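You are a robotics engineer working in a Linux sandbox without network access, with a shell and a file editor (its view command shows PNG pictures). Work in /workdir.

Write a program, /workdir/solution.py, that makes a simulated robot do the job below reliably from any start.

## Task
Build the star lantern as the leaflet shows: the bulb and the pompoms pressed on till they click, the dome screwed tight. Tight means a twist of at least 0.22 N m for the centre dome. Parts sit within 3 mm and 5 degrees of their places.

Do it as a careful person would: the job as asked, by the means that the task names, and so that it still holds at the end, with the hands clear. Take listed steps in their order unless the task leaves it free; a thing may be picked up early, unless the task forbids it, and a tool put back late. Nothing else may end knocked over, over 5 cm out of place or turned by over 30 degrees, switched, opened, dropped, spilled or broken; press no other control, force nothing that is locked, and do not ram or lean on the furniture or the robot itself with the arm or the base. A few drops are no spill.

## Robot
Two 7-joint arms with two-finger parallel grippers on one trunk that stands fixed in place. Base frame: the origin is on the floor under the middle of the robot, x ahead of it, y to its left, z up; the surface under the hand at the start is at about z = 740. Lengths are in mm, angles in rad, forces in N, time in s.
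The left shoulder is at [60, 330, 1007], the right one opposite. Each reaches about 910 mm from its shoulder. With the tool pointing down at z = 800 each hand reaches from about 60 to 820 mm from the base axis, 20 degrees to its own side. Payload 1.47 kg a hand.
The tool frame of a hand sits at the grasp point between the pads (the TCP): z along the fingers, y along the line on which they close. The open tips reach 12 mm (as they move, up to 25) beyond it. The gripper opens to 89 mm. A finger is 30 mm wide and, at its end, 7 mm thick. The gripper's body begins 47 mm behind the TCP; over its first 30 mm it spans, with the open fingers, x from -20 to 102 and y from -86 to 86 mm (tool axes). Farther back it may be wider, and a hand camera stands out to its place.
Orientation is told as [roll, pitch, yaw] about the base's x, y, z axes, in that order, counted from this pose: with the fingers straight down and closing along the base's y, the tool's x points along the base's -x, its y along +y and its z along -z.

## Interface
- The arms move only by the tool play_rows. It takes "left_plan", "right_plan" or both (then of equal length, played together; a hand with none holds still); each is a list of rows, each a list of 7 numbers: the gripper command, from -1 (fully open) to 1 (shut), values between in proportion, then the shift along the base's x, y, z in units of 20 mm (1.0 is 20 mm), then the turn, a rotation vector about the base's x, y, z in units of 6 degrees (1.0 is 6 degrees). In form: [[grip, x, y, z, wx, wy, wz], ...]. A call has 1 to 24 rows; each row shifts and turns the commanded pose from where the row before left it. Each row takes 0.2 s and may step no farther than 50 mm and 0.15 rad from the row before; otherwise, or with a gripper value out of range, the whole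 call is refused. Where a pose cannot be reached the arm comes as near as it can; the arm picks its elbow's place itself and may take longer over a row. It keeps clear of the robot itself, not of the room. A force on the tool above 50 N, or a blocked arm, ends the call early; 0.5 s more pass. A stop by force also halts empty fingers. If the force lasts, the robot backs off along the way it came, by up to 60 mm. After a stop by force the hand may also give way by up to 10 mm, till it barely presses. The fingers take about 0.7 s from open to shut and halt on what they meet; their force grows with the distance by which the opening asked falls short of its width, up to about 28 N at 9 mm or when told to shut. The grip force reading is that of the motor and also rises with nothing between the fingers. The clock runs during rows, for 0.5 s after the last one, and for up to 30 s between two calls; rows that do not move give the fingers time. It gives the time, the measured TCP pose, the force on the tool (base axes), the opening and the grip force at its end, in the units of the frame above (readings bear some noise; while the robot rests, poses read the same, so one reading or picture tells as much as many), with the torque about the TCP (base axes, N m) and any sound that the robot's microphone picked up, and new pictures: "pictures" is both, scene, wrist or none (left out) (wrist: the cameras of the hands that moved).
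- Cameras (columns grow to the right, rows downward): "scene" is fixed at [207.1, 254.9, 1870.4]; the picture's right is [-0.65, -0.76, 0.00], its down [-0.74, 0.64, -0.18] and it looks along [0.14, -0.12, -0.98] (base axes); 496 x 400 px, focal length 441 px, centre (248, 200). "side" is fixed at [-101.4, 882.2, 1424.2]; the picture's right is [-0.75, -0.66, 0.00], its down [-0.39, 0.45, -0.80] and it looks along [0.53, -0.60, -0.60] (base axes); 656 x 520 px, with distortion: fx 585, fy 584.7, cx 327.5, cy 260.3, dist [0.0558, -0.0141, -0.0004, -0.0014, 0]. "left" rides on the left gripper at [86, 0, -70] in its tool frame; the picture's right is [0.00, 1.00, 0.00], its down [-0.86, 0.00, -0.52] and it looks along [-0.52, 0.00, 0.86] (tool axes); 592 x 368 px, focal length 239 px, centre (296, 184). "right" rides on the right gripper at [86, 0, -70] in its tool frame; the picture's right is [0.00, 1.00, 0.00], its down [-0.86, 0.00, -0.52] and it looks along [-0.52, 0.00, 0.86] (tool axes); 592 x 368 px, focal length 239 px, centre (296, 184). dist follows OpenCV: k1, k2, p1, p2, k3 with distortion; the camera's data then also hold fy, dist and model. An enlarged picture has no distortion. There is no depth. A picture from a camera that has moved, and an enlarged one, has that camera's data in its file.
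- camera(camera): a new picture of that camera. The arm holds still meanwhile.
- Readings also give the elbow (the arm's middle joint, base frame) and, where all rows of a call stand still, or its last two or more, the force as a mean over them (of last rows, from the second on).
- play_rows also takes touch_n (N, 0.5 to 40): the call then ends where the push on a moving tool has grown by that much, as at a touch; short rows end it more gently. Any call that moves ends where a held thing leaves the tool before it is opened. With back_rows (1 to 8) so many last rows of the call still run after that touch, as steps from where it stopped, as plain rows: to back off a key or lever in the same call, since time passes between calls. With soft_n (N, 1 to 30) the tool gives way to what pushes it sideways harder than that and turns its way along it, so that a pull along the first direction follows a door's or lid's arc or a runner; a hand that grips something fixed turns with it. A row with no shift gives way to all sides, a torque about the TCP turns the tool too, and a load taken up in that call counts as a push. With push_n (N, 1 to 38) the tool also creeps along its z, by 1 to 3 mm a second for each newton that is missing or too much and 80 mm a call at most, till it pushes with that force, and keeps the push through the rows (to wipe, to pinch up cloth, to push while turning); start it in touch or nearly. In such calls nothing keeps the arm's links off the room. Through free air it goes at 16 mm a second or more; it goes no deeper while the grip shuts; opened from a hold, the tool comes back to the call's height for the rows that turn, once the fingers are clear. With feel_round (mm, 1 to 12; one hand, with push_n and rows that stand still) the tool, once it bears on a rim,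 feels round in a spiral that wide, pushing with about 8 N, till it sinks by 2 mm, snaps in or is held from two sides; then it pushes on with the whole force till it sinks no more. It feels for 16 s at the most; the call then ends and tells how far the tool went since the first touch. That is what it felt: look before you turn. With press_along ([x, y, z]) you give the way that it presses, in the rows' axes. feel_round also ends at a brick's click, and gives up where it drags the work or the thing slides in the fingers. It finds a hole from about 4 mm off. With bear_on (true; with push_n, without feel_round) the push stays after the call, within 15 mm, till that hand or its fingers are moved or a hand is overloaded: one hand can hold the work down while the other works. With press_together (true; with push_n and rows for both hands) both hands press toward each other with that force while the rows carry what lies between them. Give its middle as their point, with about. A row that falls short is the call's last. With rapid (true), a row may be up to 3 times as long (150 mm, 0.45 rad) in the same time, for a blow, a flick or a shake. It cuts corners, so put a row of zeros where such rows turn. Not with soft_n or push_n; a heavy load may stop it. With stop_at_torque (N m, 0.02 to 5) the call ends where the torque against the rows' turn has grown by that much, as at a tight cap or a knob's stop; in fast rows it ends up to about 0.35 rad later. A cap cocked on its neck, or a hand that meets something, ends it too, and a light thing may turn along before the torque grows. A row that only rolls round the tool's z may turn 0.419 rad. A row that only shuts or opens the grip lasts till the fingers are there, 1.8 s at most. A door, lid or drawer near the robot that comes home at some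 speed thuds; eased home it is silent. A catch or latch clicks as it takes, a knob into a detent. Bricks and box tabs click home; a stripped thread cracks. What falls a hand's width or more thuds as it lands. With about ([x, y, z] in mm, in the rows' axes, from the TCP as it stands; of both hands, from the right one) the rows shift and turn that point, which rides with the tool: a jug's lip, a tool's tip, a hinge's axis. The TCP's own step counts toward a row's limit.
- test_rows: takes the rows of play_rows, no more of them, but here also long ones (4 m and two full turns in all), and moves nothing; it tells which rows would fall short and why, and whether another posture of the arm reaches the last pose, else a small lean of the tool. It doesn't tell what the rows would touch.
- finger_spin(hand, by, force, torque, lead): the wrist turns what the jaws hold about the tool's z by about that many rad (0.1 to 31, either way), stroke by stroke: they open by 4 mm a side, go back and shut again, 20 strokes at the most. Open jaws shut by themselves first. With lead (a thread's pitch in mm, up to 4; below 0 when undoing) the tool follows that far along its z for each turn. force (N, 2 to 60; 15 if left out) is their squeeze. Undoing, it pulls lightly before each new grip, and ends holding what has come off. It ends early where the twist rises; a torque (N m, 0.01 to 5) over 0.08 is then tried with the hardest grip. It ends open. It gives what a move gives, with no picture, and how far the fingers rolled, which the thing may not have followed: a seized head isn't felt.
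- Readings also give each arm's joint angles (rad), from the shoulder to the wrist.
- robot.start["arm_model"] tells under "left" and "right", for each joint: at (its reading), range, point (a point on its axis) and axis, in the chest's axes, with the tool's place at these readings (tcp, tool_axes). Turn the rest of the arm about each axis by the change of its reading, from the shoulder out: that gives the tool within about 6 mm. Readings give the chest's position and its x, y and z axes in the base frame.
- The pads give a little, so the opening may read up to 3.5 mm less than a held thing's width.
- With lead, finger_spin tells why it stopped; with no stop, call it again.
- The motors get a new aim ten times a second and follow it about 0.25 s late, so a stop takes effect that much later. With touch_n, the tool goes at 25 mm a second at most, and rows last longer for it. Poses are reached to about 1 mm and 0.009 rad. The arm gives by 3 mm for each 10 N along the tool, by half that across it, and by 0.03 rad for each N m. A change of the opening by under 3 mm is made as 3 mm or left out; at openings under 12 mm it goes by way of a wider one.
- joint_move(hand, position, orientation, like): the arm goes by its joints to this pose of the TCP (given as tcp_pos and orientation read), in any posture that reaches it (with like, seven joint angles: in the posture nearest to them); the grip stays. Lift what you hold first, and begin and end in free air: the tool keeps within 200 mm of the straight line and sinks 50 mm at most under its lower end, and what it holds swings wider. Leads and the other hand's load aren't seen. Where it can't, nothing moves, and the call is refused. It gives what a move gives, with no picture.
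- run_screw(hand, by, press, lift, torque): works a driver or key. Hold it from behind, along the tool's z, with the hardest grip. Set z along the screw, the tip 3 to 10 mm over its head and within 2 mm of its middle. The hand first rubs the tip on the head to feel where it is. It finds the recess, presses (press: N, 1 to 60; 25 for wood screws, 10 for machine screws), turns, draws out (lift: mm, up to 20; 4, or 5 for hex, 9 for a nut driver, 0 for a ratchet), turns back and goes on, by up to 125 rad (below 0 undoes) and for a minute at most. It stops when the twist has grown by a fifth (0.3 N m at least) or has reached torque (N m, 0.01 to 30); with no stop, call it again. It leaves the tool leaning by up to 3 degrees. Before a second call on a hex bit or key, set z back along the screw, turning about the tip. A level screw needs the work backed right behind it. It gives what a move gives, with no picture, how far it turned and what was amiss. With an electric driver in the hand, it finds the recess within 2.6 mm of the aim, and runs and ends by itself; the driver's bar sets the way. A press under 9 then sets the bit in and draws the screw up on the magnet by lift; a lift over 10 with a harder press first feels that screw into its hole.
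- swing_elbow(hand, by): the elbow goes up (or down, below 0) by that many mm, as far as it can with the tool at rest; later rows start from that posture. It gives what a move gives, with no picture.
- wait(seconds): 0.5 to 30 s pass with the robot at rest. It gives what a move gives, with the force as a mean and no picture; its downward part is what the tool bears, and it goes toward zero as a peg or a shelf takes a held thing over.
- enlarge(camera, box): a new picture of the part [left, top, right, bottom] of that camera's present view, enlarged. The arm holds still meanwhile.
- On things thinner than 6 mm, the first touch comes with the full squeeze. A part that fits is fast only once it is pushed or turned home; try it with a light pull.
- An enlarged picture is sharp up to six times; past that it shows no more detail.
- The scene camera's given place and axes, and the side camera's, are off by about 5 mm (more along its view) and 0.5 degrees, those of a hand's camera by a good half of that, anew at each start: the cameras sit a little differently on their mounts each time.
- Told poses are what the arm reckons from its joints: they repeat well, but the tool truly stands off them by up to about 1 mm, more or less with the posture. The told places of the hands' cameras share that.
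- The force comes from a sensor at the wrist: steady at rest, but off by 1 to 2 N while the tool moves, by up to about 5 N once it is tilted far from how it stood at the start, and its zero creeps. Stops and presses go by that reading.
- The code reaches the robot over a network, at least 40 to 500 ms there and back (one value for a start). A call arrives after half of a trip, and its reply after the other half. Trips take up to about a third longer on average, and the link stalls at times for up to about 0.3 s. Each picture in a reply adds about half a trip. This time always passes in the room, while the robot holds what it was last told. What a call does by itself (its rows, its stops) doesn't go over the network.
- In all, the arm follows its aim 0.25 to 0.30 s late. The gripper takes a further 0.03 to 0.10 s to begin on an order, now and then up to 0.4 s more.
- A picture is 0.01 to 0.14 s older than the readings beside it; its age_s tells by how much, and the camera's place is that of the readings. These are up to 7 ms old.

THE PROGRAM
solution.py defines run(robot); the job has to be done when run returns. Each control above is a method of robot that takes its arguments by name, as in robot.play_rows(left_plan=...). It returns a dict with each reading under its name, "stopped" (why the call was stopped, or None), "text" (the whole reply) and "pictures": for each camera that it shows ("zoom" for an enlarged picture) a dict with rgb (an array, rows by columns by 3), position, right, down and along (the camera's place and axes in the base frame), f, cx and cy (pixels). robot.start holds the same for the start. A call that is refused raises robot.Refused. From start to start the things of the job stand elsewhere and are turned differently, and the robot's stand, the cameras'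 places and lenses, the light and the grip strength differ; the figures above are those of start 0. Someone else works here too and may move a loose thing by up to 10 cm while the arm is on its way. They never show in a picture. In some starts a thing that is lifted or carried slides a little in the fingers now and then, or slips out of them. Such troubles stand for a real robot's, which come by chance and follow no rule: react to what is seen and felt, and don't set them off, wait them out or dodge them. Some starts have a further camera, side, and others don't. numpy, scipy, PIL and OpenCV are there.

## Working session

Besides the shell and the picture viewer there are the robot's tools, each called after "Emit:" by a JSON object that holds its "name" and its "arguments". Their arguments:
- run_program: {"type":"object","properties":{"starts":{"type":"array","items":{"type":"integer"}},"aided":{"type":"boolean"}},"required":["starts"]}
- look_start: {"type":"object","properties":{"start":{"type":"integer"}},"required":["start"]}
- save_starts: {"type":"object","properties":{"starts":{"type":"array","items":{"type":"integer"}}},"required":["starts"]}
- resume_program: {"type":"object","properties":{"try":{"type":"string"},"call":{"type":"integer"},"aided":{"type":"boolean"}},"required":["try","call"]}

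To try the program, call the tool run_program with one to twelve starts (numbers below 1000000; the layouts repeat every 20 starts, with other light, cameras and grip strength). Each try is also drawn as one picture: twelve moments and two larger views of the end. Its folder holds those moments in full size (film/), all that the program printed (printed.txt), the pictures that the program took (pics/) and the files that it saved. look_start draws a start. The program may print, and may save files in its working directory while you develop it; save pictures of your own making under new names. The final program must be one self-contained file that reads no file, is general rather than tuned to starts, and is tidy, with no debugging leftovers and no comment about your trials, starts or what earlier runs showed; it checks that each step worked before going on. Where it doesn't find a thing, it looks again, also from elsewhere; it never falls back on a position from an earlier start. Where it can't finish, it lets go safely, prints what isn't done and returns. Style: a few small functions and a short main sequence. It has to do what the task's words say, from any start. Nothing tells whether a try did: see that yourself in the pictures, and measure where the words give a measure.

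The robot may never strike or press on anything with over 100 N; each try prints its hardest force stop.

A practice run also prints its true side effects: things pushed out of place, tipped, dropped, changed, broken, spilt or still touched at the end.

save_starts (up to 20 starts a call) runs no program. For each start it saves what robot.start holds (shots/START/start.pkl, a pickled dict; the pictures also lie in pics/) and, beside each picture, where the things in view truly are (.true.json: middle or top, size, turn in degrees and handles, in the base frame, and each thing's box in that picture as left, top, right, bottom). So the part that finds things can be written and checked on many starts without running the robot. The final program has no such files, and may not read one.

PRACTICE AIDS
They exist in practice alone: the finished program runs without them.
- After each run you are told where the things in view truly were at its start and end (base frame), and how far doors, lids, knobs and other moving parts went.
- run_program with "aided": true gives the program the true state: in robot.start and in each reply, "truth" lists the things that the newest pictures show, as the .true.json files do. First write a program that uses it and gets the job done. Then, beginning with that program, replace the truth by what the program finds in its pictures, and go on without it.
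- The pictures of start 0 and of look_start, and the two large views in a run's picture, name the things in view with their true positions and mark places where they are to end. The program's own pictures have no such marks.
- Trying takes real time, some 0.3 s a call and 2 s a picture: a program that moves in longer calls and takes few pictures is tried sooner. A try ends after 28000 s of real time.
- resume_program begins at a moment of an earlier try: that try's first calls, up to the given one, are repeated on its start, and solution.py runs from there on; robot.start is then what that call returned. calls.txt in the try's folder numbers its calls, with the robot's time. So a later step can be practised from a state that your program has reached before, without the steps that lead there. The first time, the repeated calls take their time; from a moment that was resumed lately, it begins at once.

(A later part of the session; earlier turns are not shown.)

```bash
cd /workdir && cat src/z_debug.py; ls dev; cat dev/sm.py dev/lg.py dev/rv.py
```

```text
# ================= development logging (not part of the final file)
import pickle as _pk, time as _tm, traceback as _tb, sys as _sys
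np.set_printoptions(precision=2, suppress=True, linewidth=200)
_L = []; _REC = []; _S = dict(n=0, pic=0, truth=None, job=None)
def _v6(T): return np.r_[T[:3, 3], np.degrees(turn_of(T))]
def _log(*a):
    with open('log.txt', 'a') as f: f.write(f"[{_S['n']}] " + ' '.join(str(x) for x in a) + '\n')
class _Robot:
    def __init__(s, r): s._r = r; s.start = r.start; s.Refused = r.Refused; _S['truth'] = r.start.get('truth')
    def __getattr__(s, name):
        def call(**kw):
            o = getattr(s._r, name)(**kw); _S['n'] += 1
            if 'time_s' in o: _S['o'] = o
            if o.get('truth'): _S['truth'] = o['truth']
            if 'heard' in o['text']: _log('   HEARD', o['text'].partition('heard:')[2].split('\n')[0])
            return o
        return call
def _wrap(cls, name, after=None, before=None):
    f = getattr(cls, name) if not isinstance(cls, dict) else cls[name]
    def g(*a, **k):
        if before: before(*a, **k)
        r = f(*a, **k)
        if after: after(r, *a, **k)
        return r
    if isinstance(cls, dict): cls[name] = g
    else: setattr(cls, name, g)
def _go(r, arm, T, *a, **k):
    o = _S['o']; s = arm.side
    _log('   go', s[0], k or '', 'at', arm.tool[:3, 3], 'wr', round(np.degrees(arm.wrist(arm.tool))), 'err', _v6(pose(*-T[:3, 3]) @ arm.tool @ inv(pose(*-T[:3, 3]) @ T)), 'F', o[s + '_force'], 'Tz', o[s + '_torque'][2], 'w', arm.width,
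         'q', np.round(o[s + '_joint angles'], 1), str(o['stopped'] or '')[:130])
_wrap(Arm, 'go', _go)
_wrap(Arm, 'play', lambda r, arm, steps, **k: 'push_n' in k and _log('   play', k, len(steps), arm.tool[:3, 3], round(np.degrees(arm.wrist(arm.tool)), 1), _S['o'][arm.side + '_force'], _S['o'][arm.side + '_torque'], r))
def _pic(r, arm, *box):
    j = _S['job']
    _REC.append(dict(n=_S['n'], side=arm.side, tool=arm.tool, width=arm.width, mount=arm.mount, box=box, truth=_S['truth'], by=_sys._getframe(3).f_code.co_name, pic={k: v for k, v in r.items() if k != 'rgb'},
                     frame=j.frame, fitted=[(p.kind.name, p.pose) for p in j.fitted], loose=[(p.kind.name, p.pose) for p in j.loose], cur=_S.get('cur'), fits=[]))
    cv2.imwrite(f"v{_S['n']:03d}.png", r['rgb'][:, :, ::-1]); _log('  picture', _REC[-1]['by'])
_wrap(Arm, 'picture', _pic)
def _name(sh): return {**{len(k.shape.edges): k.name for k in STEPS}, len((BULB.shape + HOLDER).edges): 'bulb'}.get(len(sh.edges), 'frame' if len(sh.edges) > 5000 else 'fingers')
def _ref(r, view, shape, T, spread, *a):
    by = next(n for n in (_sys._getframe(i).f_code.co_name for i in range(1, 9)) if n not in ('fit', 'locate', 'g', '_ref', 'find_frame', '<genexpr>'))
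    name = _name(shape); W = r[0]
    if name in _KN: W = r[0] @ _origin(_KN[name].shape, shape)
    _REC[-1]['fits'].append((by, name, W, r[1])); q = f'q {r[1]:.2f}'
    if by == 'see_hold': _log('  fit', by, name, _slide(W), q, 'TRUE', _true(_KN[name], W))
    elif by == 'pick': _log('  fit', by, name, _v6(W)[[0, 1, 2, 5]], q, 'TRUE', _true(_KN[name], W))
    elif name == 'frame': _log('  fit', by, name, _v6(W)[[0, 1, 5]], q)
    elif by != 'find_parts': _log('  fit', by, name, _v6(inv(_REC[-1]['tool'] if by == 'calibrate' else T) @ r[0]), q)
_KN = {k.name: k for k in STEPS}
def _origin(a, b):
    A, B = a.points, b.points[:len(a.points)]; R = Rotation.align_vectors(B - B.mean(0), A - A.mean(0))[0].as_matrix(); T = np.eye(4); T[:3, :3] = R; T[:3, 3] = B.mean(0) - R @ A.mean(0); return T
def _slide(W): return _v6(inv(_REC[-1]['tool'] @ pose(z=15)) @ W @ inv(_S['cur'][2]) @ pose(z=15))
def _true(kind, W):
    c = [np.array(t['centre']) for t in _S['truth'] or [] if t['name'] == kind.name and 'centre' in t]; m = at(W, kind.middle)
    if not c: return None
    d = min(c, key=lambda p: norm(p - m)) - m
    return d @ _REC[-1]['tool'][:3, :3]
_wrap(View, 'refine', _ref)
def _plan(r, job, kind):
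    _S['cur'] = (kind.name, r[1].pose, r[2], r[3].pose); _log('PLAN', kind.name, r[0].side, r[1].middle, '->', 'SPOT' if r[3].pose[2, 3] > 500 else 'seat', r[3].middle, 't', _S['o']['time_s'])
_wrap(Job, 'plan', _plan)
_wrap(Job, 'survey', lambda r, job, *a: _log('SURVEY', *[f'{p.kind.name[:2]}{p.agreement:.2f}@{p.middle[0]:.0f},{p.middle[1]:.0f}' for p in job.loose]))
_wrap(Job, 'lower', lambda r, *a: _log('  lowered to', round(r, 1)))
_wrap(Arm, 'park', lambda r, arm: _log('  parked', arm.side, arm.joints))
_wrap(Job, '__init__', lambda r, job, robot: _S.update(job=job))
_wrap(Setback, '__init__', lambda r, e, *a: _log('SETBACK', *a))
_run = run
def run(robot):
    t = _tm.process_time()
    try: _run(_Robot(robot))
    except Exception: print(_tb.format_exc()[-900:]); _log(_tb.format_exc())
    _log('END cpu', round(_tm.process_time() - t), 'sim', _S['o']['time_s']); _pk.dump(dict(rec=_REC, truth=_S['truth']), open('rec.pkl', 'wb'))
ba.py
ba1.py
ba2.py
errs.py
fing.py
fing2.py
geo.py
hold.py
lg.py
plan.py
rv.py
sm.py
sol.py
t1.py
t2.py
t3.py
t4.py
t5.py
t6.py
t7.py
t8.py
tri.py
import re,sys,glob,numpy as np
# one line per part
for d in sorted(glob.glob(f'/workdir/runs/{sys.argv[1]}'+('' if '_' in sys.argv[1] else '_*'))):
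    print('=====',d[-12:]); out=''
    num=lambda s:[float(x) for x in s.split()]
    for l in open(d+'/log.txt'):
        n=l.split()[0] if l.strip() else ''; q=re.search(r' q (\d\.\d\d)',l); q=q.group(1)[1:] if q else ''; v=re.findall(r'\[([-\d. e+]+)\]',l)[1:]
        if 'PLAN' in l: print(out); w=l.split('PLAN ')[1]; out=f"{n} {w[:4]} {'L' if 'left' in w else 'R'}{'>' if 'SPOT' in w else ''}"
        elif 'fit pick' in l: out+=f' p{q}'
        elif 'fit see_hold' in l: s=num(v[0]); out+=f' h{q}({s[0]:.0f},{s[2]:.0f},{s[4]:.0f},{s[5]:.0f})'.replace('-0','0').replace('(0,0,0,0)','')
        elif 'fit track_frame' in l: out+=f' f{q}'
        elif 'fit check' in l: s=num(v[0]); out+=f' c{q}/{np.linalg.norm(s[:3]):.1f}'
        elif 'lowered' in l: out+=' low'+l.split()[-1]
        elif 'feel_round' in l: out+=' FEEL'
        elif 'HEARD' in l: out+=' '+l.split('HEARD')[1].strip()
        elif "'touch_n': " in l and int(re.search(r"touch_n': (\d+)",l).group(1))>10: out+=' F'+re.search(r"touch_n': (\d+)",l).group(1)
        elif 'SETBACK' in l: out+=f' {n}!!'+l.split('SETBACK')[1].rstrip()
        elif 'END' in l or 'Error' in l: out+='\n'+l.rstrip()
    print(out)
import re,sys,glob
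# lg.py RUN [from to] [-a]: condensed log
a=[x for x in sys.argv[1:] if x[0]!='-']; full='-a' in sys.argv
for d in sorted(glob.glob(f'/workdir/runs/{a[0]}'+('' if '_' in a[0] else '_*'))):
    print('=====',d[-12:])
    for l in open(d+'/log.txt'):
        m=re.match(r'\[(\d+)\]',l)
        if m and len(a)>1 and not int(a[1])<=int(m.group(1))<=int(a[2]): continue
        if ' picture ' in l: continue
        if ' go ' in l:
            if not full and ('stop' not in l or "'touch_n': 4" in l): continue
            l=re.sub(r"q \[.*?\]","",l) if '-q' not in sys.argv else l
            l=re.sub(r"stopped in row (\d+) \(\w+ hand\):",r"STOP\1",l)
        l=re.sub(r' +',' ',l.rstrip()).replace('[ ','[').replace(' ]',']')
        print(re.sub(r'(\.\d)\d(?=[ \]])(?<!q 0\.\d\d)',r'\1',l)[:260])
from t1 import *
KN={k.name:k for k in STEPS}
def rundir(r): return glob.glob(f'/workdir/runs/{r}*')[0] if '_start' not in r else f'/workdir/runs/{r}'
def recs(r):
    d=rundir(r); R=pickle.load(open(d+'/rec.pkl','rb'))['rec']
    for x in R: x['dir']=d
    return R
def view_of(x):
    pic=dict(x['pic']); pic['rgb']=cv2.imread(f"{x['dir']}/v{x['n']:03d}.png")[:,:,::-1]
    if x['mount'] is None: return View(pic,campose(pic),Shape())
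    return View(pic,x['tool']@x['mount'],Shape(solids=fingers(x['width']).moved(x['tool']).solids))
def lantern(x): return sum((KN[n].shape.moved(T) for n,T in x['fitted']),FRAME)
def label(im,t): cv2.putText(im,t,(8,30),0,.9,(0,0,0),5); cv2.putText(im,t,(8,30),0,.9,(0,255,255),2); return im
def show(x,gamma=.7):
    v=view_of(x); items=[]
    for by,name,T,q in x['fits']:
        if name=='fingers': continue
        if name=='frame': items.append((lantern(x),T,(255,255,0)))
        elif by=='find_parts': items.append((KN[name].shape,T,(255,0,255) if q>.6 else (0,0,255)))
        else: items.append((KN[name].shape,T))
    return label(draw(v,items,gamma=gamma),f"{x['n']} "+' '.join(f'{n[:2]}{q:.2f}' for b,n,T,q in x['fits']))
if __name__=='__main__':
    R={x['n']:x for x in recs(sys.argv[1])}; ns=[int(a) for a in sys.argv[2:]]
    sheet([show(R[n]) for n in ns],cols=2 if len(ns)<7 else 3,sc=.7 if len(ns)<7 else .52)
```

Emit:
{"name": "run_program", "arguments": {"starts": [1,2,3,4,5,6,7,9,10,13,15,19], "aided": true}}

```text
start 1: the program ran to its end; ended at 839 s after 380 calls; force stops 0; side effects: none; picture: runs/018_start1/film.png
truly, at the start (base frame, mm): lantern frame middle [611.0, 157.0, 768.0], turned -90.0 degrees; star point middle [449.0, 575.0, 757.0], turned 0.0 degrees; ring arc middle [449.0, -98.0, 752.0], turned 1.0 degrees; star point middle [461.0, 489.0, 757.0], turned 4.0 degrees; ring arc middle [505.0, -97.0, 752.0], turned 1.0 degrees; star point middle [472.0, 403.0, 757.0], turned 8.0 degrees; ring arc middle [561.0, -97.0, 752.0], turned 1.0 degrees; star point middle [548.0, 591.0, 757.0], turned 12.0 degrees; ring arc middle [617.0, -96.0, 752.0], turned 1.0 degrees; star point middle [559.0, 505.0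, 757.0], turned 16.0 degrees; ring arc middle [673.0, -96.0, 752.0], turned 1.0 degrees; halo disc middle [651.0, 571.0, 751.0], turned -82.0 degrees; pompom middle [447.0, -226.0, 756.0], turned -89.0 degrees; pompom middle [505.0, -225.0, 756.0], turned -89.0 degrees; pompom middle [563.0, -225.0, 756.0], turned -89.0 degrees; pompom middle [621.0, -224.0, 756.0], turned -89.0 degrees
truly, at the end (base frame, mm): lantern frame middle [610.0, 153.0, 768.0], turned -94.0 degrees; star point middle [677.0, 149.0, 758.0], turned -4.0 degrees; ring arc middle [693.0, 79.0, 753.0], turned -40.0 degrees; star point middle [621.0, 80.0, 758.0], turned -76.0 degrees; ring arc middle [701.0, 216.0, 753.0], turned 32.0 degrees; star point middle [538.0, 113.0, 758.0], turned -148.0 degrees; ring arc middle [573.0, 267.0, 753.0], turned 105.0 degrees; star point middle [630.0, 223.0, 758.0], turned 68.0 degrees; ring arc middle [485.0, 161.0, 753.0], turned 176.0 degrees; star point middle [544.0, 201.0, 758.0], turned 141.0 degrees; ring arc middle [559.0, 45.0, 753.0], turned -112.0 degrees; halo disc middle [603.0, 153.0, 778.0], turned -86.0 degrees; pompom middle [648.0, 270.0, 773.0], turned -64.0 degrees; pompom middle [727.0, 146.0, 773.0], turned 72.0 degrees; pompom middle [506.0, 233.0, 773.0], turned -160.0 degrees; pompom middle [497.0, 86.0, 773.0], turned -147.0 degrees
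the halo disc is not in the fingers
The lantern is built.

start 2: the program ran to its end; ended at 728 s after 323 calls; force stops 0; side effects: none; picture: runs/018_start2/film.png
truly, at the start (base frame, mm): lantern frame middle [513.0, 234.0, 768.0], turned -89.0 degrees; star point middle [427.0, 674.0, 757.0], turned -19.0 degrees; ring arc middle [388.0, -44.0, 752.0], turned 1.0 degrees; star point middle [411.0, 589.0, 757.0], turned -15.0 degrees; ring arc middle [444.0, -43.0, 752.0], turned 1.0 degrees; star point middle [395.0, 503.0, 757.0], turned -11.0 degrees; ring arc middle [500.0, -42.0, 752.0], turned 1.0 degrees; star point middle [526.0, 659.0, 757.0], turned -7.0 degrees; ring arc middle [556.0, -40.0, 752.0], turned 1.0 degrees; star point middle [510.0, 574.0, 757.0], turned -3.0 degrees; ring arc middle [612.0, -39.0, 752.0], turned 1.0 degrees; halo disc middle [617.0, 607.0, 751.0], turned -101.0 degrees; pompom middle [388.0, -172.0, 756.0], turned -89.0 degrees; pompom middle [446.0, -171.0, 756.0], turned -89.0 degrees; pompom middle [504.0, -170.0, 756.0], turned -89.0 degrees; pompom middle [562.0, -168.0, 756.0], turned -89.0 degrees
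truly, at the end (base frame, mm): lantern frame middle [525.0, 234.0, 768.0], turned -91.0 degrees; star point middle [593.0, 232.0, 758.0], turned -1.0 degrees; ring arc middle [479.0, 123.0, 753.0], turned -109.0 degrees; star point middle [540.0, 161.0, 758.0], turned -73.0 degrees; ring arc middle [400.0, 236.0, 753.0], turned 179.0 degrees; star point middle [456.0, 191.0, 758.0], turned -145.0 degrees; ring arc middle [610.0, 164.0, 753.0], turned -37.0 degrees; star point middle [542.0, 305.0, 758.0], turned 71.0 degrees; ring arc middle [613.0, 301.0, 753.0], turned 35.0 degrees; star point middle [457.0, 279.0, 758.0], turned 143.0 degrees; ring arc middle [483.0, 345.0, 753.0], turned 107.0 degrees; halo disc middle [517.0, 234.0, 778.0], turned -102.0 degrees; pompom middle [642.0, 232.0, 773.0], turned 31.0 degrees; pompom middle [417.0, 309.0, 773.0], turned -126.0 degrees; pompom middle [558.0, 352.0, 773.0], turned -18.0 degrees; pompom middle [415.0, 162.0, 773.0], turned -24.0 degrees
The lantern is built.

start 3: the program ran to its end; ended at 683 s after 325 calls; force stops 0; side effects: none; picture: runs/018_start3/film.png
truly, at the start (base frame, mm): lantern frame middle [485.0, 229.0, 768.0], turned -93.0 degrees; star point middle [367.0, 646.0, 757.0], turned -16.0 degrees; ring arc middle [357.0, -50.0, 752.0], turned 3.0 degrees; star point middle [355.0, 560.0, 757.0], turned -12.0 degrees; ring arc middle [412.0, -47.0, 752.0], turned 3.0 degrees; star point middle [342.0, 474.0, 757.0], turned -8.0 degrees; ring arc middle [468.0, -45.0, 752.0], turned 3.0 degrees; star point middle [466.0, 635.0, 757.0], turned -4.0 degrees; ring arc middle [524.0, -42.0, 752.0], turned 3.0 degrees; star point middle [454.0, 549.0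, 757.0], turned 0.0 degrees; ring arc middle [580.0, -40.0, 752.0], turned 3.0 degrees; halo disc middle [560.0, 587.0, 751.0], turned -98.0 degrees; pompom middle [359.0, -178.0, 756.0], turned -87.0 degrees; pompom middle [417.0, -175.0, 756.0], turned -87.0 degrees; pompom middle [475.0, -172.0, 756.0], turned -87.0 degrees; pompom middle [533.0, -170.0, 756.0], turned -87.0 degrees
truly, at the end (base frame, mm): lantern frame middle [488.0, 221.0, 768.0], turned -96.0 degrees; star point middle [555.0, 214.0, 758.0], turned -6.0 degrees; ring arc middle [433.0, 115.0, 753.0], turned -114.0 degrees; star point middle [496.0, 148.0, 758.0], turned -78.0 degrees; ring arc middle [364.0, 233.0, 753.0], turned 174.0 degrees; star point middle [415.0, 184.0, 758.0], turned -150.0 degrees; ring arc middle [567.0, 144.0, 753.0], turned -42.0 degrees; star point middle [511.0, 291.0, 758.0], turned 66.0 degrees; ring arc middle [581.0, 280.0, 753.0], turned 30.0 degrees; star point middle [424.0, 272.0, 758.0], turned 138.0 degrees; ring arc middle [455.0, 336.0, 753.0], turned 102.0 degrees; halo disc middle [480.0, 222.0, 778.0], turned -104.0 degrees; pompom middle [372.0, 159.0, 773.0], turned -61.0 degrees; pompom middle [604.0, 209.0, 773.0], turned 117.0 degrees; pompom middle [387.0, 305.0, 773.0], turned -129.0 degrees; pompom middle [530.0, 336.0, 773.0], turned -126.0 degrees
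The lantern is built.

start 4: the program ran to its end; ended at 1389 s after 512 calls; force stops 0; side effects: none; picture: runs/018_start4/film.png
truly, at the start (base frame, mm): lantern frame middle [486.0, 189.0, 768.0], turned -98.0 degrees; star point middle [381.0, 607.0, 757.0], turned -8.0 degrees; ring arc middle [363.0, -98.0, 752.0], turned -2.0 degrees; star point middle [381.0, 521.0, 757.0], turned -4.0 degrees; ring arc middle [419.0, -100.0, 752.0], turned -2.0 degrees; star point middle [381.0, 434.0, 757.0], turned 0.0 degrees; ring arc middle [475.0, -102.0, 752.0], turned -2.0 degrees; star point middle [481.0, 611.0, 757.0], turned 4.0 degrees; ring arc middle [531.0, -104.0, 752.0], turned -2.0 degrees; star point middle [481.0, 524.0, 757.0], turned 8.0 degrees; ring arc middle [587.0, -106.0, 752.0], turned -2.0 degrees; halo disc middle [580.0, 577.0, 751.0], turned -90.0 degrees; pompom middle [356.0, -226.0, 756.0], turned -92.0 degrees; pompom middle [414.0, -228.0, 756.0], turned -92.0 degrees; pompom middle [472.0, -230.0, 756.0], turned -92.0 degrees; pompom middle [530.0, -232.0, 756.0], turned -92.0 degrees
truly, at the end (base frame, mm): lantern frame middle [490.0, 175.0, 768.0], turned -103.0 degrees; star point middle [555.0, 160.0, 758.0], turned -13.0 degrees; ring arc middle [422.0, 77.0, 753.0], turned -121.0 degrees; star point middle [488.0, 101.0, 758.0], turned -85.0 degrees; ring arc middle [368.0, 203.0, 753.0], turned 167.0 degrees; star point middle [412.0, 148.0, 758.0], turned -157.0 degrees; ring arc middle [559.0, 88.0, 753.0], turned -49.0 degrees; star point middle [521.0, 242.0, 758.0], turned 59.0 degrees; ring arc middle [590.0, 222.0, 753.0], turned 23.0 degrees; star point middle [433.0,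 234.0, 758.0], turned 131.0 degrees; ring arc middle [472.0, 293.0, 753.0], turned 95.0 degrees; halo disc middle [482.0, 176.0, 778.0], turned -88.0 degrees; pompom middle [604.0, 148.0, 773.0], turned 112.0 degrees; pompom middle [400.0, 271.0, 773.0], turned -141.0 degrees; pompom middle [547.0, 284.0, 773.0], turned -61.0 degrees; pompom middle [367.0, 128.0, 773.0], turned -40.0 degrees
the ring arc is not in the fingers
the frame is not where it was
the frame or a pompom was not found
the frame or a pompom was not found
the frame or a pompom was not found
the frame or a pompom was not found
Not fitted: 1 x pompom

start 5: the program ran to its end; ended at 730 s after 240 calls; force stops 0; side effects: none; picture: runs/018_start5/film.png
truly, at the start (base frame, mm): lantern frame middle [523.0, 168.0, 768.0], turned -89.0 degrees; star point middle [410.0, 575.0, 757.0], turned -11.0 degrees; ring arc middle [404.0, -95.0, 752.0], turned -1.0 degrees; star point middle [405.0, 488.0, 757.0], turned -7.0 degrees; ring arc middle [460.0, -96.0, 752.0], turned -1.0 degrees; star point middle [400.0, 401.0, 757.0], turned -3.0 degrees; ring arc middle [516.0, -97.0, 752.0], turned -1.0 degrees; star point middle [510.0, 572.0, 757.0], turned 1.0 degrees; ring arc middle [572.0, -98.0, 752.0], turned -1.0 degrees; star point middle [505.0, 486.0, 757.0], turned 5.0 degrees; ring arc middle [628.0, -99.0, 752.0], turned -1.0 degrees; halo disc middle [607.0, 533.0, 751.0], turned -93.0 degrees; pompom middle [399.0, -223.0, 756.0], turned -91.0 degrees; pompom middle [457.0, -224.0, 756.0], turned -91.0 degrees; pompom middle [515.0, -225.0, 756.0], turned -91.0 degrees; pompom middle [573.0, -226.0, 756.0], turned -91.0 degrees
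truly, at the end (base frame, mm): lantern frame middle [521.0, 167.0, 768.0], turned -89.0 degrees; star point middle [589.0, 168.0, 758.0], turned 1.0 degrees; ring arc middle [404.0, -95.0, 752.0], turned -1.0 degrees; star point middle [440.0, 493.0, 778.0], turned -13.0 degrees; ring arc middle [460.0, -96.0, 752.0], turned -1.0 degrees; star point middle [400.0, 401.0, 757.0], turned -3.0 degrees; ring arc middle [516.0, -97.0, 752.0], turned -1.0 degrees; star point middle [535.0, 240.0, 758.0], turned 73.0 degrees; ring arc middle [572.0, -98.0, 752.0], turned -1.0 degrees; star point middle [452.0, 210.0, 758.0], turned 145.0 degrees; ring arc middle [628.0, -99.0, 752.0], turned -1.0 degrees; halo disc middle [607.0, 533.0, 751.0], turned -93.0 degrees; pompom middle [399.0, -223.0, 756.0], turned -91.0 degrees; pompom middle [457.0, -224.0, 756.0], turned -91.0 degrees; pompom middle [515.0, -225.0, 756.0], turned -91.0 degrees; pompom middle [573.0, -226.0, 756.0], turned -91.0 degrees
the star point is not in the fingers
the frame or a star point was not found
the frame or a star point was not found
the frame or a star point was not found
the frame or a star point was not found
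Not fitted: 2 x star point, 1 x halo disc, 1 x dome, 5 x ring arc, 5 x pompom

start 6: the program ran to its end; ended at 762 s after 346 calls; force stops 0; side effects: none; picture: runs/018_start6/film.png
truly, at the start (base frame, mm): lantern frame middle [472.0, 195.0, 768.0], turned -89.0 degrees; star point middle [380.0, 604.0, 757.0], turned -10.0 degrees; ring arc middle [335.0, -100.0, 752.0], turned 4.0 degrees; star point middle [377.0, 517.0, 757.0], turned -6.0 degrees; ring arc middle [391.0, -97.0, 752.0], turned 4.0 degrees; star point middle [373.0, 430.0, 757.0], turned -2.0 degrees; ring arc middle [447.0, -93.0, 752.0], turned 4.0 degrees; star point middle [480.0, 603.0, 757.0], turned 2.0 degrees; ring arc middle [503.0, -89.0, 752.0], turned 4.0 degrees; star point middle [477.0, 516.0, 757.0], turned 6.0 degrees; ring arc middle [558.0, -85.0, 752.0], turned 4.0 degrees; halo disc middle [578.0, 565.0, 751.0], turned -92.0 degrees; pompom middle [341.0, -228.0, 756.0], turned -86.0 degrees; pompom middle [398.0, -224.0, 756.0], turned -86.0 degrees; pompom middle [456.0, -221.0, 756.0], turned -86.0 degrees; pompom middle [514.0, -217.0, 756.0], turned -86.0 degrees
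truly, at the end (base frame, mm): lantern frame middle [476.0, 194.0, 768.0], turned -90.0 degrees; star point middle [544.0, 193.0, 758.0], turned 0.0 degrees; ring arc middle [432.0, 82.0, 753.0], turned -108.0 degrees; star point middle [492.0, 122.0, 758.0], turned -72.0 degrees; ring arc middle [352.0, 194.0, 753.0], turned 180.0 degrees; star point middle [408.0, 149.0, 758.0], turned -144.0 degrees; ring arc middle [563.0, 125.0, 753.0], turned -36.0 degrees; star point middle [492.0, 265.0, 758.0], turned 72.0 degrees; ring arc middle [563.0, 262.0, 753.0], turned 36.0 degrees; star point middle [408.0, 238.0, 758.0], turned 144.0 degrees; ring arc middle [433.0, 305.0, 753.0], turned 108.0 degrees; halo disc middle [469.0, 194.0, 778.0], turned -93.0 degrees; pompom middle [594.0, 193.0, 773.0], turned 108.0 degrees; pompom middle [368.0, 267.0, 773.0], turned -123.0 degrees; pompom middle [507.0, 312.0, 773.0], turned -75.0 degrees; pompom middle [367.0, 120.0, 773.0], turned -20.0 degrees
the fingers met something on their way to the star point
The lantern is built.

start 7: the program ran to its end; ended at 629 s after 234 calls; force stops 0; side effects: none; picture: runs/018_start7/film.png
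truly, at the start (base frame, mm): lantern frame middle [420.0, 231.0, 768.0], turned -91.0 degrees; star point middle [317.0, 617.0, 757.0], turned 0.0 degrees; ring arc middle [314.0, -51.0, 752.0], turned -2.0 degrees; star point middle [330.0, 531.0, 757.0], turned 4.0 degrees; ring arc middle [370.0, -52.0, 752.0], turned -2.0 degrees; star point middle [342.0, 445.0, 757.0], turned 8.0 degrees; ring arc middle [426.0, -54.0, 752.0], turned -2.0 degrees; star point middle [416.0, 634.0, 757.0], turned 12.0 degrees; ring arc middle [482.0, -55.0, 752.0], turned -2.0 degrees; star point middle [428.0, 548.0, 757.0], turned 16.0 degrees; ring arc middle [538.0, -57.0, 752.0], turned -2.0 degrees; halo disc middle [519.0, 614.0, 751.0], turned -82.0 degrees; pompom middle [308.0, -179.0, 756.0], turned -92.0 degrees; pompom middle [366.0, -180.0, 756.0], turned -92.0 degrees; pompom middle [424.0, -182.0, 756.0], turned -92.0 degrees; pompom middle [482.0, -183.0, 756.0], turned -92.0 degrees
truly, at the end (base frame, mm): lantern frame middle [423.0, 223.0, 768.0], turned -91.0 degrees; star point middle [491.0, 222.0, 758.0], turned -1.0 degrees; ring arc middle [314.0, -51.0, 752.0], turned -2.0 degrees; star point middle [438.0, 150.0, 758.0], turned -73.0 degrees; ring arc middle [370.0, -52.0, 752.0], turned -2.0 degrees; star point middle [354.0, 179.0, 758.0], turned -145.0 degrees; ring arc middle [426.0, -54.0, 752.0], turned -2.0 degrees; star point middle [440.0, 294.0, 758.0], turned 71.0 degrees; ring arc middle [482.0, -55.0, 752.0], turned -2.0 degrees; star point middle [355.0, 268.0, 758.0], turned 143.0 degrees; ring arc middle [538.0, -57.0, 752.0], turned -2.0 degrees; halo disc middle [416.0, 222.0, 778.0], turned -89.0 degrees; pompom middle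 [308.0, -179.0, 756.0], turned -92.0 degrees; pompom middle [366.0, -180.0, 756.0], turned -92.0 degrees; pompom middle [424.0, -182.0, 756.0], turned -92.0 degrees; pompom middle [482.0, -183.0, 756.0], turned -92.0 degrees
the dome did not come tight
the frame or a dome was not found
the frame or a dome was not found
Not fitted: 1 x dome, 5 x ring arc, 5 x pompom

start 9: the program ran to its end; ended at 918 s after 357 calls; force stops 0; side effects: none; picture: runs/018_start9/film.png
truly, at the start (base frame, mm): lantern frame middle [465.0, 235.0, 768.0], turned -89.0 degrees; star point middle [340.0, 661.0, 757.0], turned -9.0 degrees; ring arc middle [305.0, -57.0, 752.0], turned 5.0 degrees; star point middle [338.0, 574.0, 757.0], turned -5.0 degrees; ring arc middle [361.0, -52.0, 752.0], turned 5.0 degrees; star point middle [337.0, 487.0, 757.0], turned -1.0 degrees; ring arc middle [417.0, -47.0, 752.0], turned 5.0 degrees; star point middle [440.0, 663.0, 757.0], turned 3.0 degrees; ring arc middle [473.0, -42.0, 752.0], turned 5.0 degrees; star point middle [438.0, 576.0, 757.0], turned 7.0 degrees; ring arc middle [528.0, -37.0, 752.0], turned 5.0 degrees; halo disc middle [539.0, 627.0, 751.0], turned -91.0 degrees; pompom middle [314.0, -185.0, 756.0], turned -85.0 degrees; pompom middle [372.0, -179.0, 756.0], turned -85.0 degrees; pompom middle [429.0, -174.0, 756.0], turned -85.0 degrees; pompom middle [487.0, -169.0, 756.0], turned -85.0 degrees
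truly, at the end (base frame, mm): lantern frame middle [468.0, 235.0, 768.0], turned -89.0 degrees; star point middle [535.0, 235.0, 758.0], turned 1.0 degrees; ring arc middle [425.0, 123.0, 753.0], turned -108.0 degrees; star point middle [484.0, 163.0, 758.0], turned -71.0 degrees; ring arc middle [343.0, 233.0, 753.0], turned -179.0 degrees; star point middle [399.0, 189.0, 758.0], turned -144.0 degrees; ring arc middle [555.0, 167.0, 753.0], turned -35.0 degrees; star point middle [482.0, 306.0, 758.0], turned 73.0 degrees; ring arc middle [554.0, 304.0, 753.0], turned 36.0 degrees; star point middle [398.0, 278.0, 758.0], turned 144.0 degrees; ring arc middle [422.0, 345.0, 753.0], turned 109.0 degrees; halo disc middle [460.0, 234.0, 778.0], turned -90.0 degrees; pompom middle [360.0, 160.0, 773.0], turned -48.0 degrees; pompom middle [585.0, 236.0, 773.0], turned -25.0 degrees; pompom middle [500.0, 116.0, 773.0], turned -96.0 degrees; pompom middle [358.0, 307.0, 773.0], turned -60.0 degrees
The lantern is built.

start 10: the program ran to its end; ended at 753 s after 353 calls; force stops 0; side effects: none; picture: runs/018_start10/film.png
truly, at the start (base frame, mm): lantern frame middle [535.0, 150.0, 768.0], turned -98.0 degrees; star point middle [416.0, 554.0, 757.0], turned -7.0 degrees; ring arc middle [411.0, -173.0, 752.0], turned 10.0 degrees; star point middle [417.0, 468.0, 757.0], turned -3.0 degrees; ring arc middle [466.0, -164.0, 752.0], turned 10.0 degrees; star point middle [418.0, 381.0, 757.0], turned 1.0 degrees; ring arc middle [521.0, -154.0, 752.0], turned 10.0 degrees; star point middle [516.0, 559.0, 757.0], turned 5.0 degrees; ring arc middle [576.0, -144.0, 752.0], turned 10.0 degrees; star point middle [517.0,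 472.0, 757.0], turned 9.0 degrees; ring arc middle [631.0, -134.0, 752.0], turned 10.0 degrees; halo disc middle [616.0, 526.0, 751.0], turned -89.0 degrees; pompom middle [430.0, -300.0, 756.0], turned -80.0 degrees; pompom middle [487.0, -290.0, 756.0], turned -80.0 degrees; pompom middle [545.0, -280.0, 756.0], turned -80.0 degrees; pompom middle [602.0, -270.0, 756.0], turned -80.0 degrees
truly, at the end (base frame, mm): lantern frame middle [535.0, 147.0, 768.0], turned -104.0 degrees; star point middle [601.0, 131.0, 758.0], turned -14.0 degrees; ring arc middle [636.0, 193.0, 753.0], turned 22.0 degrees; star point middle [532.0, 74.0, 758.0], turned -86.0 degrees; ring arc middle [602.0, 60.0, 753.0], turned -50.0 degrees; star point middle [458.0, 121.0, 758.0], turned -158.0 degrees; ring arc middle [520.0, 266.0, 753.0], turned 94.0 degrees; star point middle [568.0, 213.0, 758.0], turned 58.0 degrees; ring arc middle [414.0, 177.0, 753.0], turned 166.0 degrees; star point middle [479.0, 207.0, 758.0], turned 130.0 degrees; ring arc middle [465.0, 50.0, 753.0], turned -122.0 degrees; halo disc middle [528.0, 149.0, 778.0], turned -88.0 degrees; pompom middle [649.0, 119.0, 773.0], turned 11.0 degrees; pompom middle [594.0, 255.0, 773.0], turned -51.0 degrees; pompom middle [447.0, 245.0, 773.0], turned -115.0 degrees; pompom middle [412.0, 102.0, 773.0], turned -13.0 degrees
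The lantern is built.

start 13: the program ran to its end; ended at 708 s after 342 calls; force stops 0; side effects: none; picture: runs/018_start13/film.png
truly, at the start (base frame, mm): lantern frame middle [565.0, 164.0, 768.0], turned -88.0 degrees; star point middle [443.0, 578.0, 757.0], turned -5.0 degrees; ring arc middle [447.0, -93.0, 752.0], turned -2.0 degrees; star point middle [448.0, 491.0, 757.0], turned -1.0 degrees; ring arc middle [503.0, -95.0, 752.0], turned -2.0 degrees; star point middle [453.0, 404.0, 757.0], turned 3.0 degrees; ring arc middle [559.0, -97.0, 752.0], turned -2.0 degrees; star point middle [543.0, 587.0, 757.0], turned 7.0 degrees; ring arc middle [615.0, -99.0, 752.0], turned -2.0 degrees; star point middle [548.0, 500.0, 757.0], turned 11.0 degrees; ring arc middle [671.0, -101.0, 752.0], turned -2.0 degrees; halo disc middle [644.0, 558.0, 751.0], turned -87.0 degrees; pompom middle [440.0, -221.0, 756.0], turned -92.0 degrees; pompom middle [498.0, -223.0, 756.0], turned -92.0 degrees; pompom middle [556.0, -225.0, 756.0], turned -92.0 degrees; pompom middle [614.0, -227.0, 756.0], turned -92.0 degrees
truly, at the end (base frame, mm): lantern frame middle [579.0, 167.0, 768.0], turned -86.0 degrees; star point middle [647.0, 172.0, 758.0], turned 4.0 degrees; ring arc middle [670.0, 104.0, 753.0], turned -32.0 degrees; star point middle [599.0, 97.0, 758.0], turned -68.0 degrees; ring arc middle [661.0, 241.0, 753.0], turned 40.0 degrees; star point middle [513.0, 118.0, 758.0], turned -140.0 degrees; ring arc middle [528.0, 276.0, 753.0], turned 112.0 degrees; star point middle [590.0, 240.0, 758.0], turned 76.0 degrees; ring arc middle [454.0, 159.0, 753.0], turned -176.0 degrees; star point middle [508.0, 207.0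, 758.0], turned 148.0 degrees; ring arc middle [542.0, 53.0, 753.0], turned -104.0 degrees; halo disc middle [571.0, 167.0, 778.0], turned -83.0 degrees; pompom middle [602.0, 288.0, 773.0], turned -76.0 degrees; pompom middle [696.0, 175.0, 773.0], turned -43.0 degrees; pompom middle [466.0, 234.0, 773.0], turned -98.0 degrees; pompom middle [475.0, 87.0, 773.0], turned -113.0 degrees
The lantern is built.

start 15: the program ran to its end; ended at 790 s after 364 calls; force stops 0; side effects: none; picture: runs/018_start15/film.png
truly, at the start (base frame, mm): lantern frame middle [570.0, 139.0, 768.0], turned -87.0 degrees; star point middle [503.0, 562.0, 757.0], turned -17.0 degrees; ring arc middle [450.0, -137.0, 752.0], turned -7.0 degrees; star point middle [490.0, 476.0, 757.0], turned -13.0 degrees; ring arc middle [506.0, -144.0, 752.0], turned -7.0 degrees; star point middle [476.0, 391.0, 757.0], turned -9.0 degrees; ring arc middle [561.0, -150.0, 752.0], turned -7.0 degrees; star point middle [603.0, 550.0, 757.0], turned -5.0 degrees; ring arc middle [617.0, -157.0, 752.0], turned -7.0 degrees; star point middle [589.0, 464.0, 757.0], turned -1.0 degrees; ring arc middle [673.0, -164.0, 752.0], turned -7.0 degrees; halo disc middle [695.0, 500.0, 751.0], turned -99.0 degrees; pompom middle [432.0, -264.0, 756.0], turned -97.0 degrees; pompom middle [490.0, -271.0, 756.0], turned -97.0 degrees; pompom middle [547.0, -278.0, 756.0], turned -97.0 degrees; pompom middle [605.0, -284.0, 756.0], turned -97.0 degrees
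truly, at the end (base frame, mm): lantern frame middle [576.0, 136.0, 768.0], turned -88.0 degrees; star point middle [643.0, 138.0, 758.0], turned 2.0 degrees; ring arc middle [666.0, 71.0, 753.0], turned -34.0 degrees; star point middle [594.0, 65.0, 758.0], turned -70.0 degrees; ring arc middle [528.0, 245.0, 753.0], turned 110.0 degrees; star point middle [509.0, 89.0, 758.0], turned -141.0 degrees; ring arc middle [660.0, 208.0, 753.0], turned 38.0 degrees; star point middle [589.0, 208.0, 758.0], turned 74.0 degrees; ring arc middle [452.0, 131.0, 753.0], turned -178.0 degrees; star point middle [506.0, 177.0, 758.0], turned 146.0 degrees; ring arc middle [537.0, 23.0, 753.0], turned -106.0 degrees; halo disc middle [569.0, 136.0, 778.0], turned -97.0 degrees; pompom middle [602.0, 256.0, 773.0], turned -82.0 degrees; pompom middle [693.0, 141.0, 773.0], turned -50.0 degrees; pompom middle [464.0, 205.0, 773.0], turned -55.0 degrees; pompom middle [470.0, 58.0, 773.0], turned -119.0 degrees
The lantern is built.

start 19: the program ran to its end; ended at 865 s after 346 calls; force stops 0; side effects: none; picture: runs/018_start19/film.png
truly, at the start (base frame, mm): lantern frame middle [563.0, 185.0, 768.0], turned -96.0 degrees; star point middle [453.0, 603.0, 757.0], turned -13.0 degrees; ring arc middle [398.0, -103.0, 752.0], turned 3.0 degrees; star point middle [445.0, 516.0, 757.0], turned -9.0 degrees; ring arc middle [454.0, -100.0, 752.0], turned 3.0 degrees; star point middle [438.0, 430.0, 757.0], turned -5.0 degrees; ring arc middle [510.0, -97.0, 752.0], turned 3.0 degrees; star point middle [553.0, 598.0, 757.0], turned -1.0 degrees; ring arc middle [566.0, -94.0, 752.0], turned 3.0 degrees; star point middle [545.0, 511.0,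 757.0], turned 3.0 degrees; ring arc middle [621.0, -90.0, 752.0], turned 3.0 degrees; halo disc middle [649.0, 555.0, 751.0], turned -95.0 degrees; pompom middle [402.0, -231.0, 756.0], turned -87.0 degrees; pompom middle [460.0, -228.0, 756.0], turned -87.0 degrees; pompom middle [518.0, -225.0, 756.0], turned -87.0 degrees; pompom middle [576.0, -221.0, 756.0], turned -87.0 degrees
truly, at the end (base frame, mm): lantern frame middle [575.0, 183.0, 768.0], turned -97.0 degrees; star point middle [642.0, 174.0, 758.0], turned -7.0 degrees; ring arc middle [451.0, 197.0, 753.0], turned 173.0 degrees; star point middle [582.0, 110.0, 758.0], turned -79.0 degrees; ring arc middle [653.0, 104.0, 753.0], turned -43.0 degrees; star point middle [501.0, 146.0, 758.0], turned -151.0 degrees; ring arc middle [669.0, 240.0, 753.0], turned 29.0 degrees; star point middle [599.0, 251.0, 758.0], turned 65.0 degrees; ring arc middle [545.0, 298.0, 753.0], turned 101.0 degrees; star point middle [512.0, 234.0, 758.0], turned 137.0 degrees; ring arc middle [518.0, 77.0, 753.0], turned -115.0 degrees; halo disc middle [567.0, 183.0, 778.0], turned -101.0 degrees; pompom middle [476.0, 268.0, 773.0], turned -129.0 degrees; pompom middle [620.0, 297.0, 773.0], turned -52.0 degrees; pompom middle [691.0, 168.0, 773.0], turned 27.0 degrees; pompom middle [458.0, 123.0, 773.0], turned -58.0 degrees
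The lantern is built.
```

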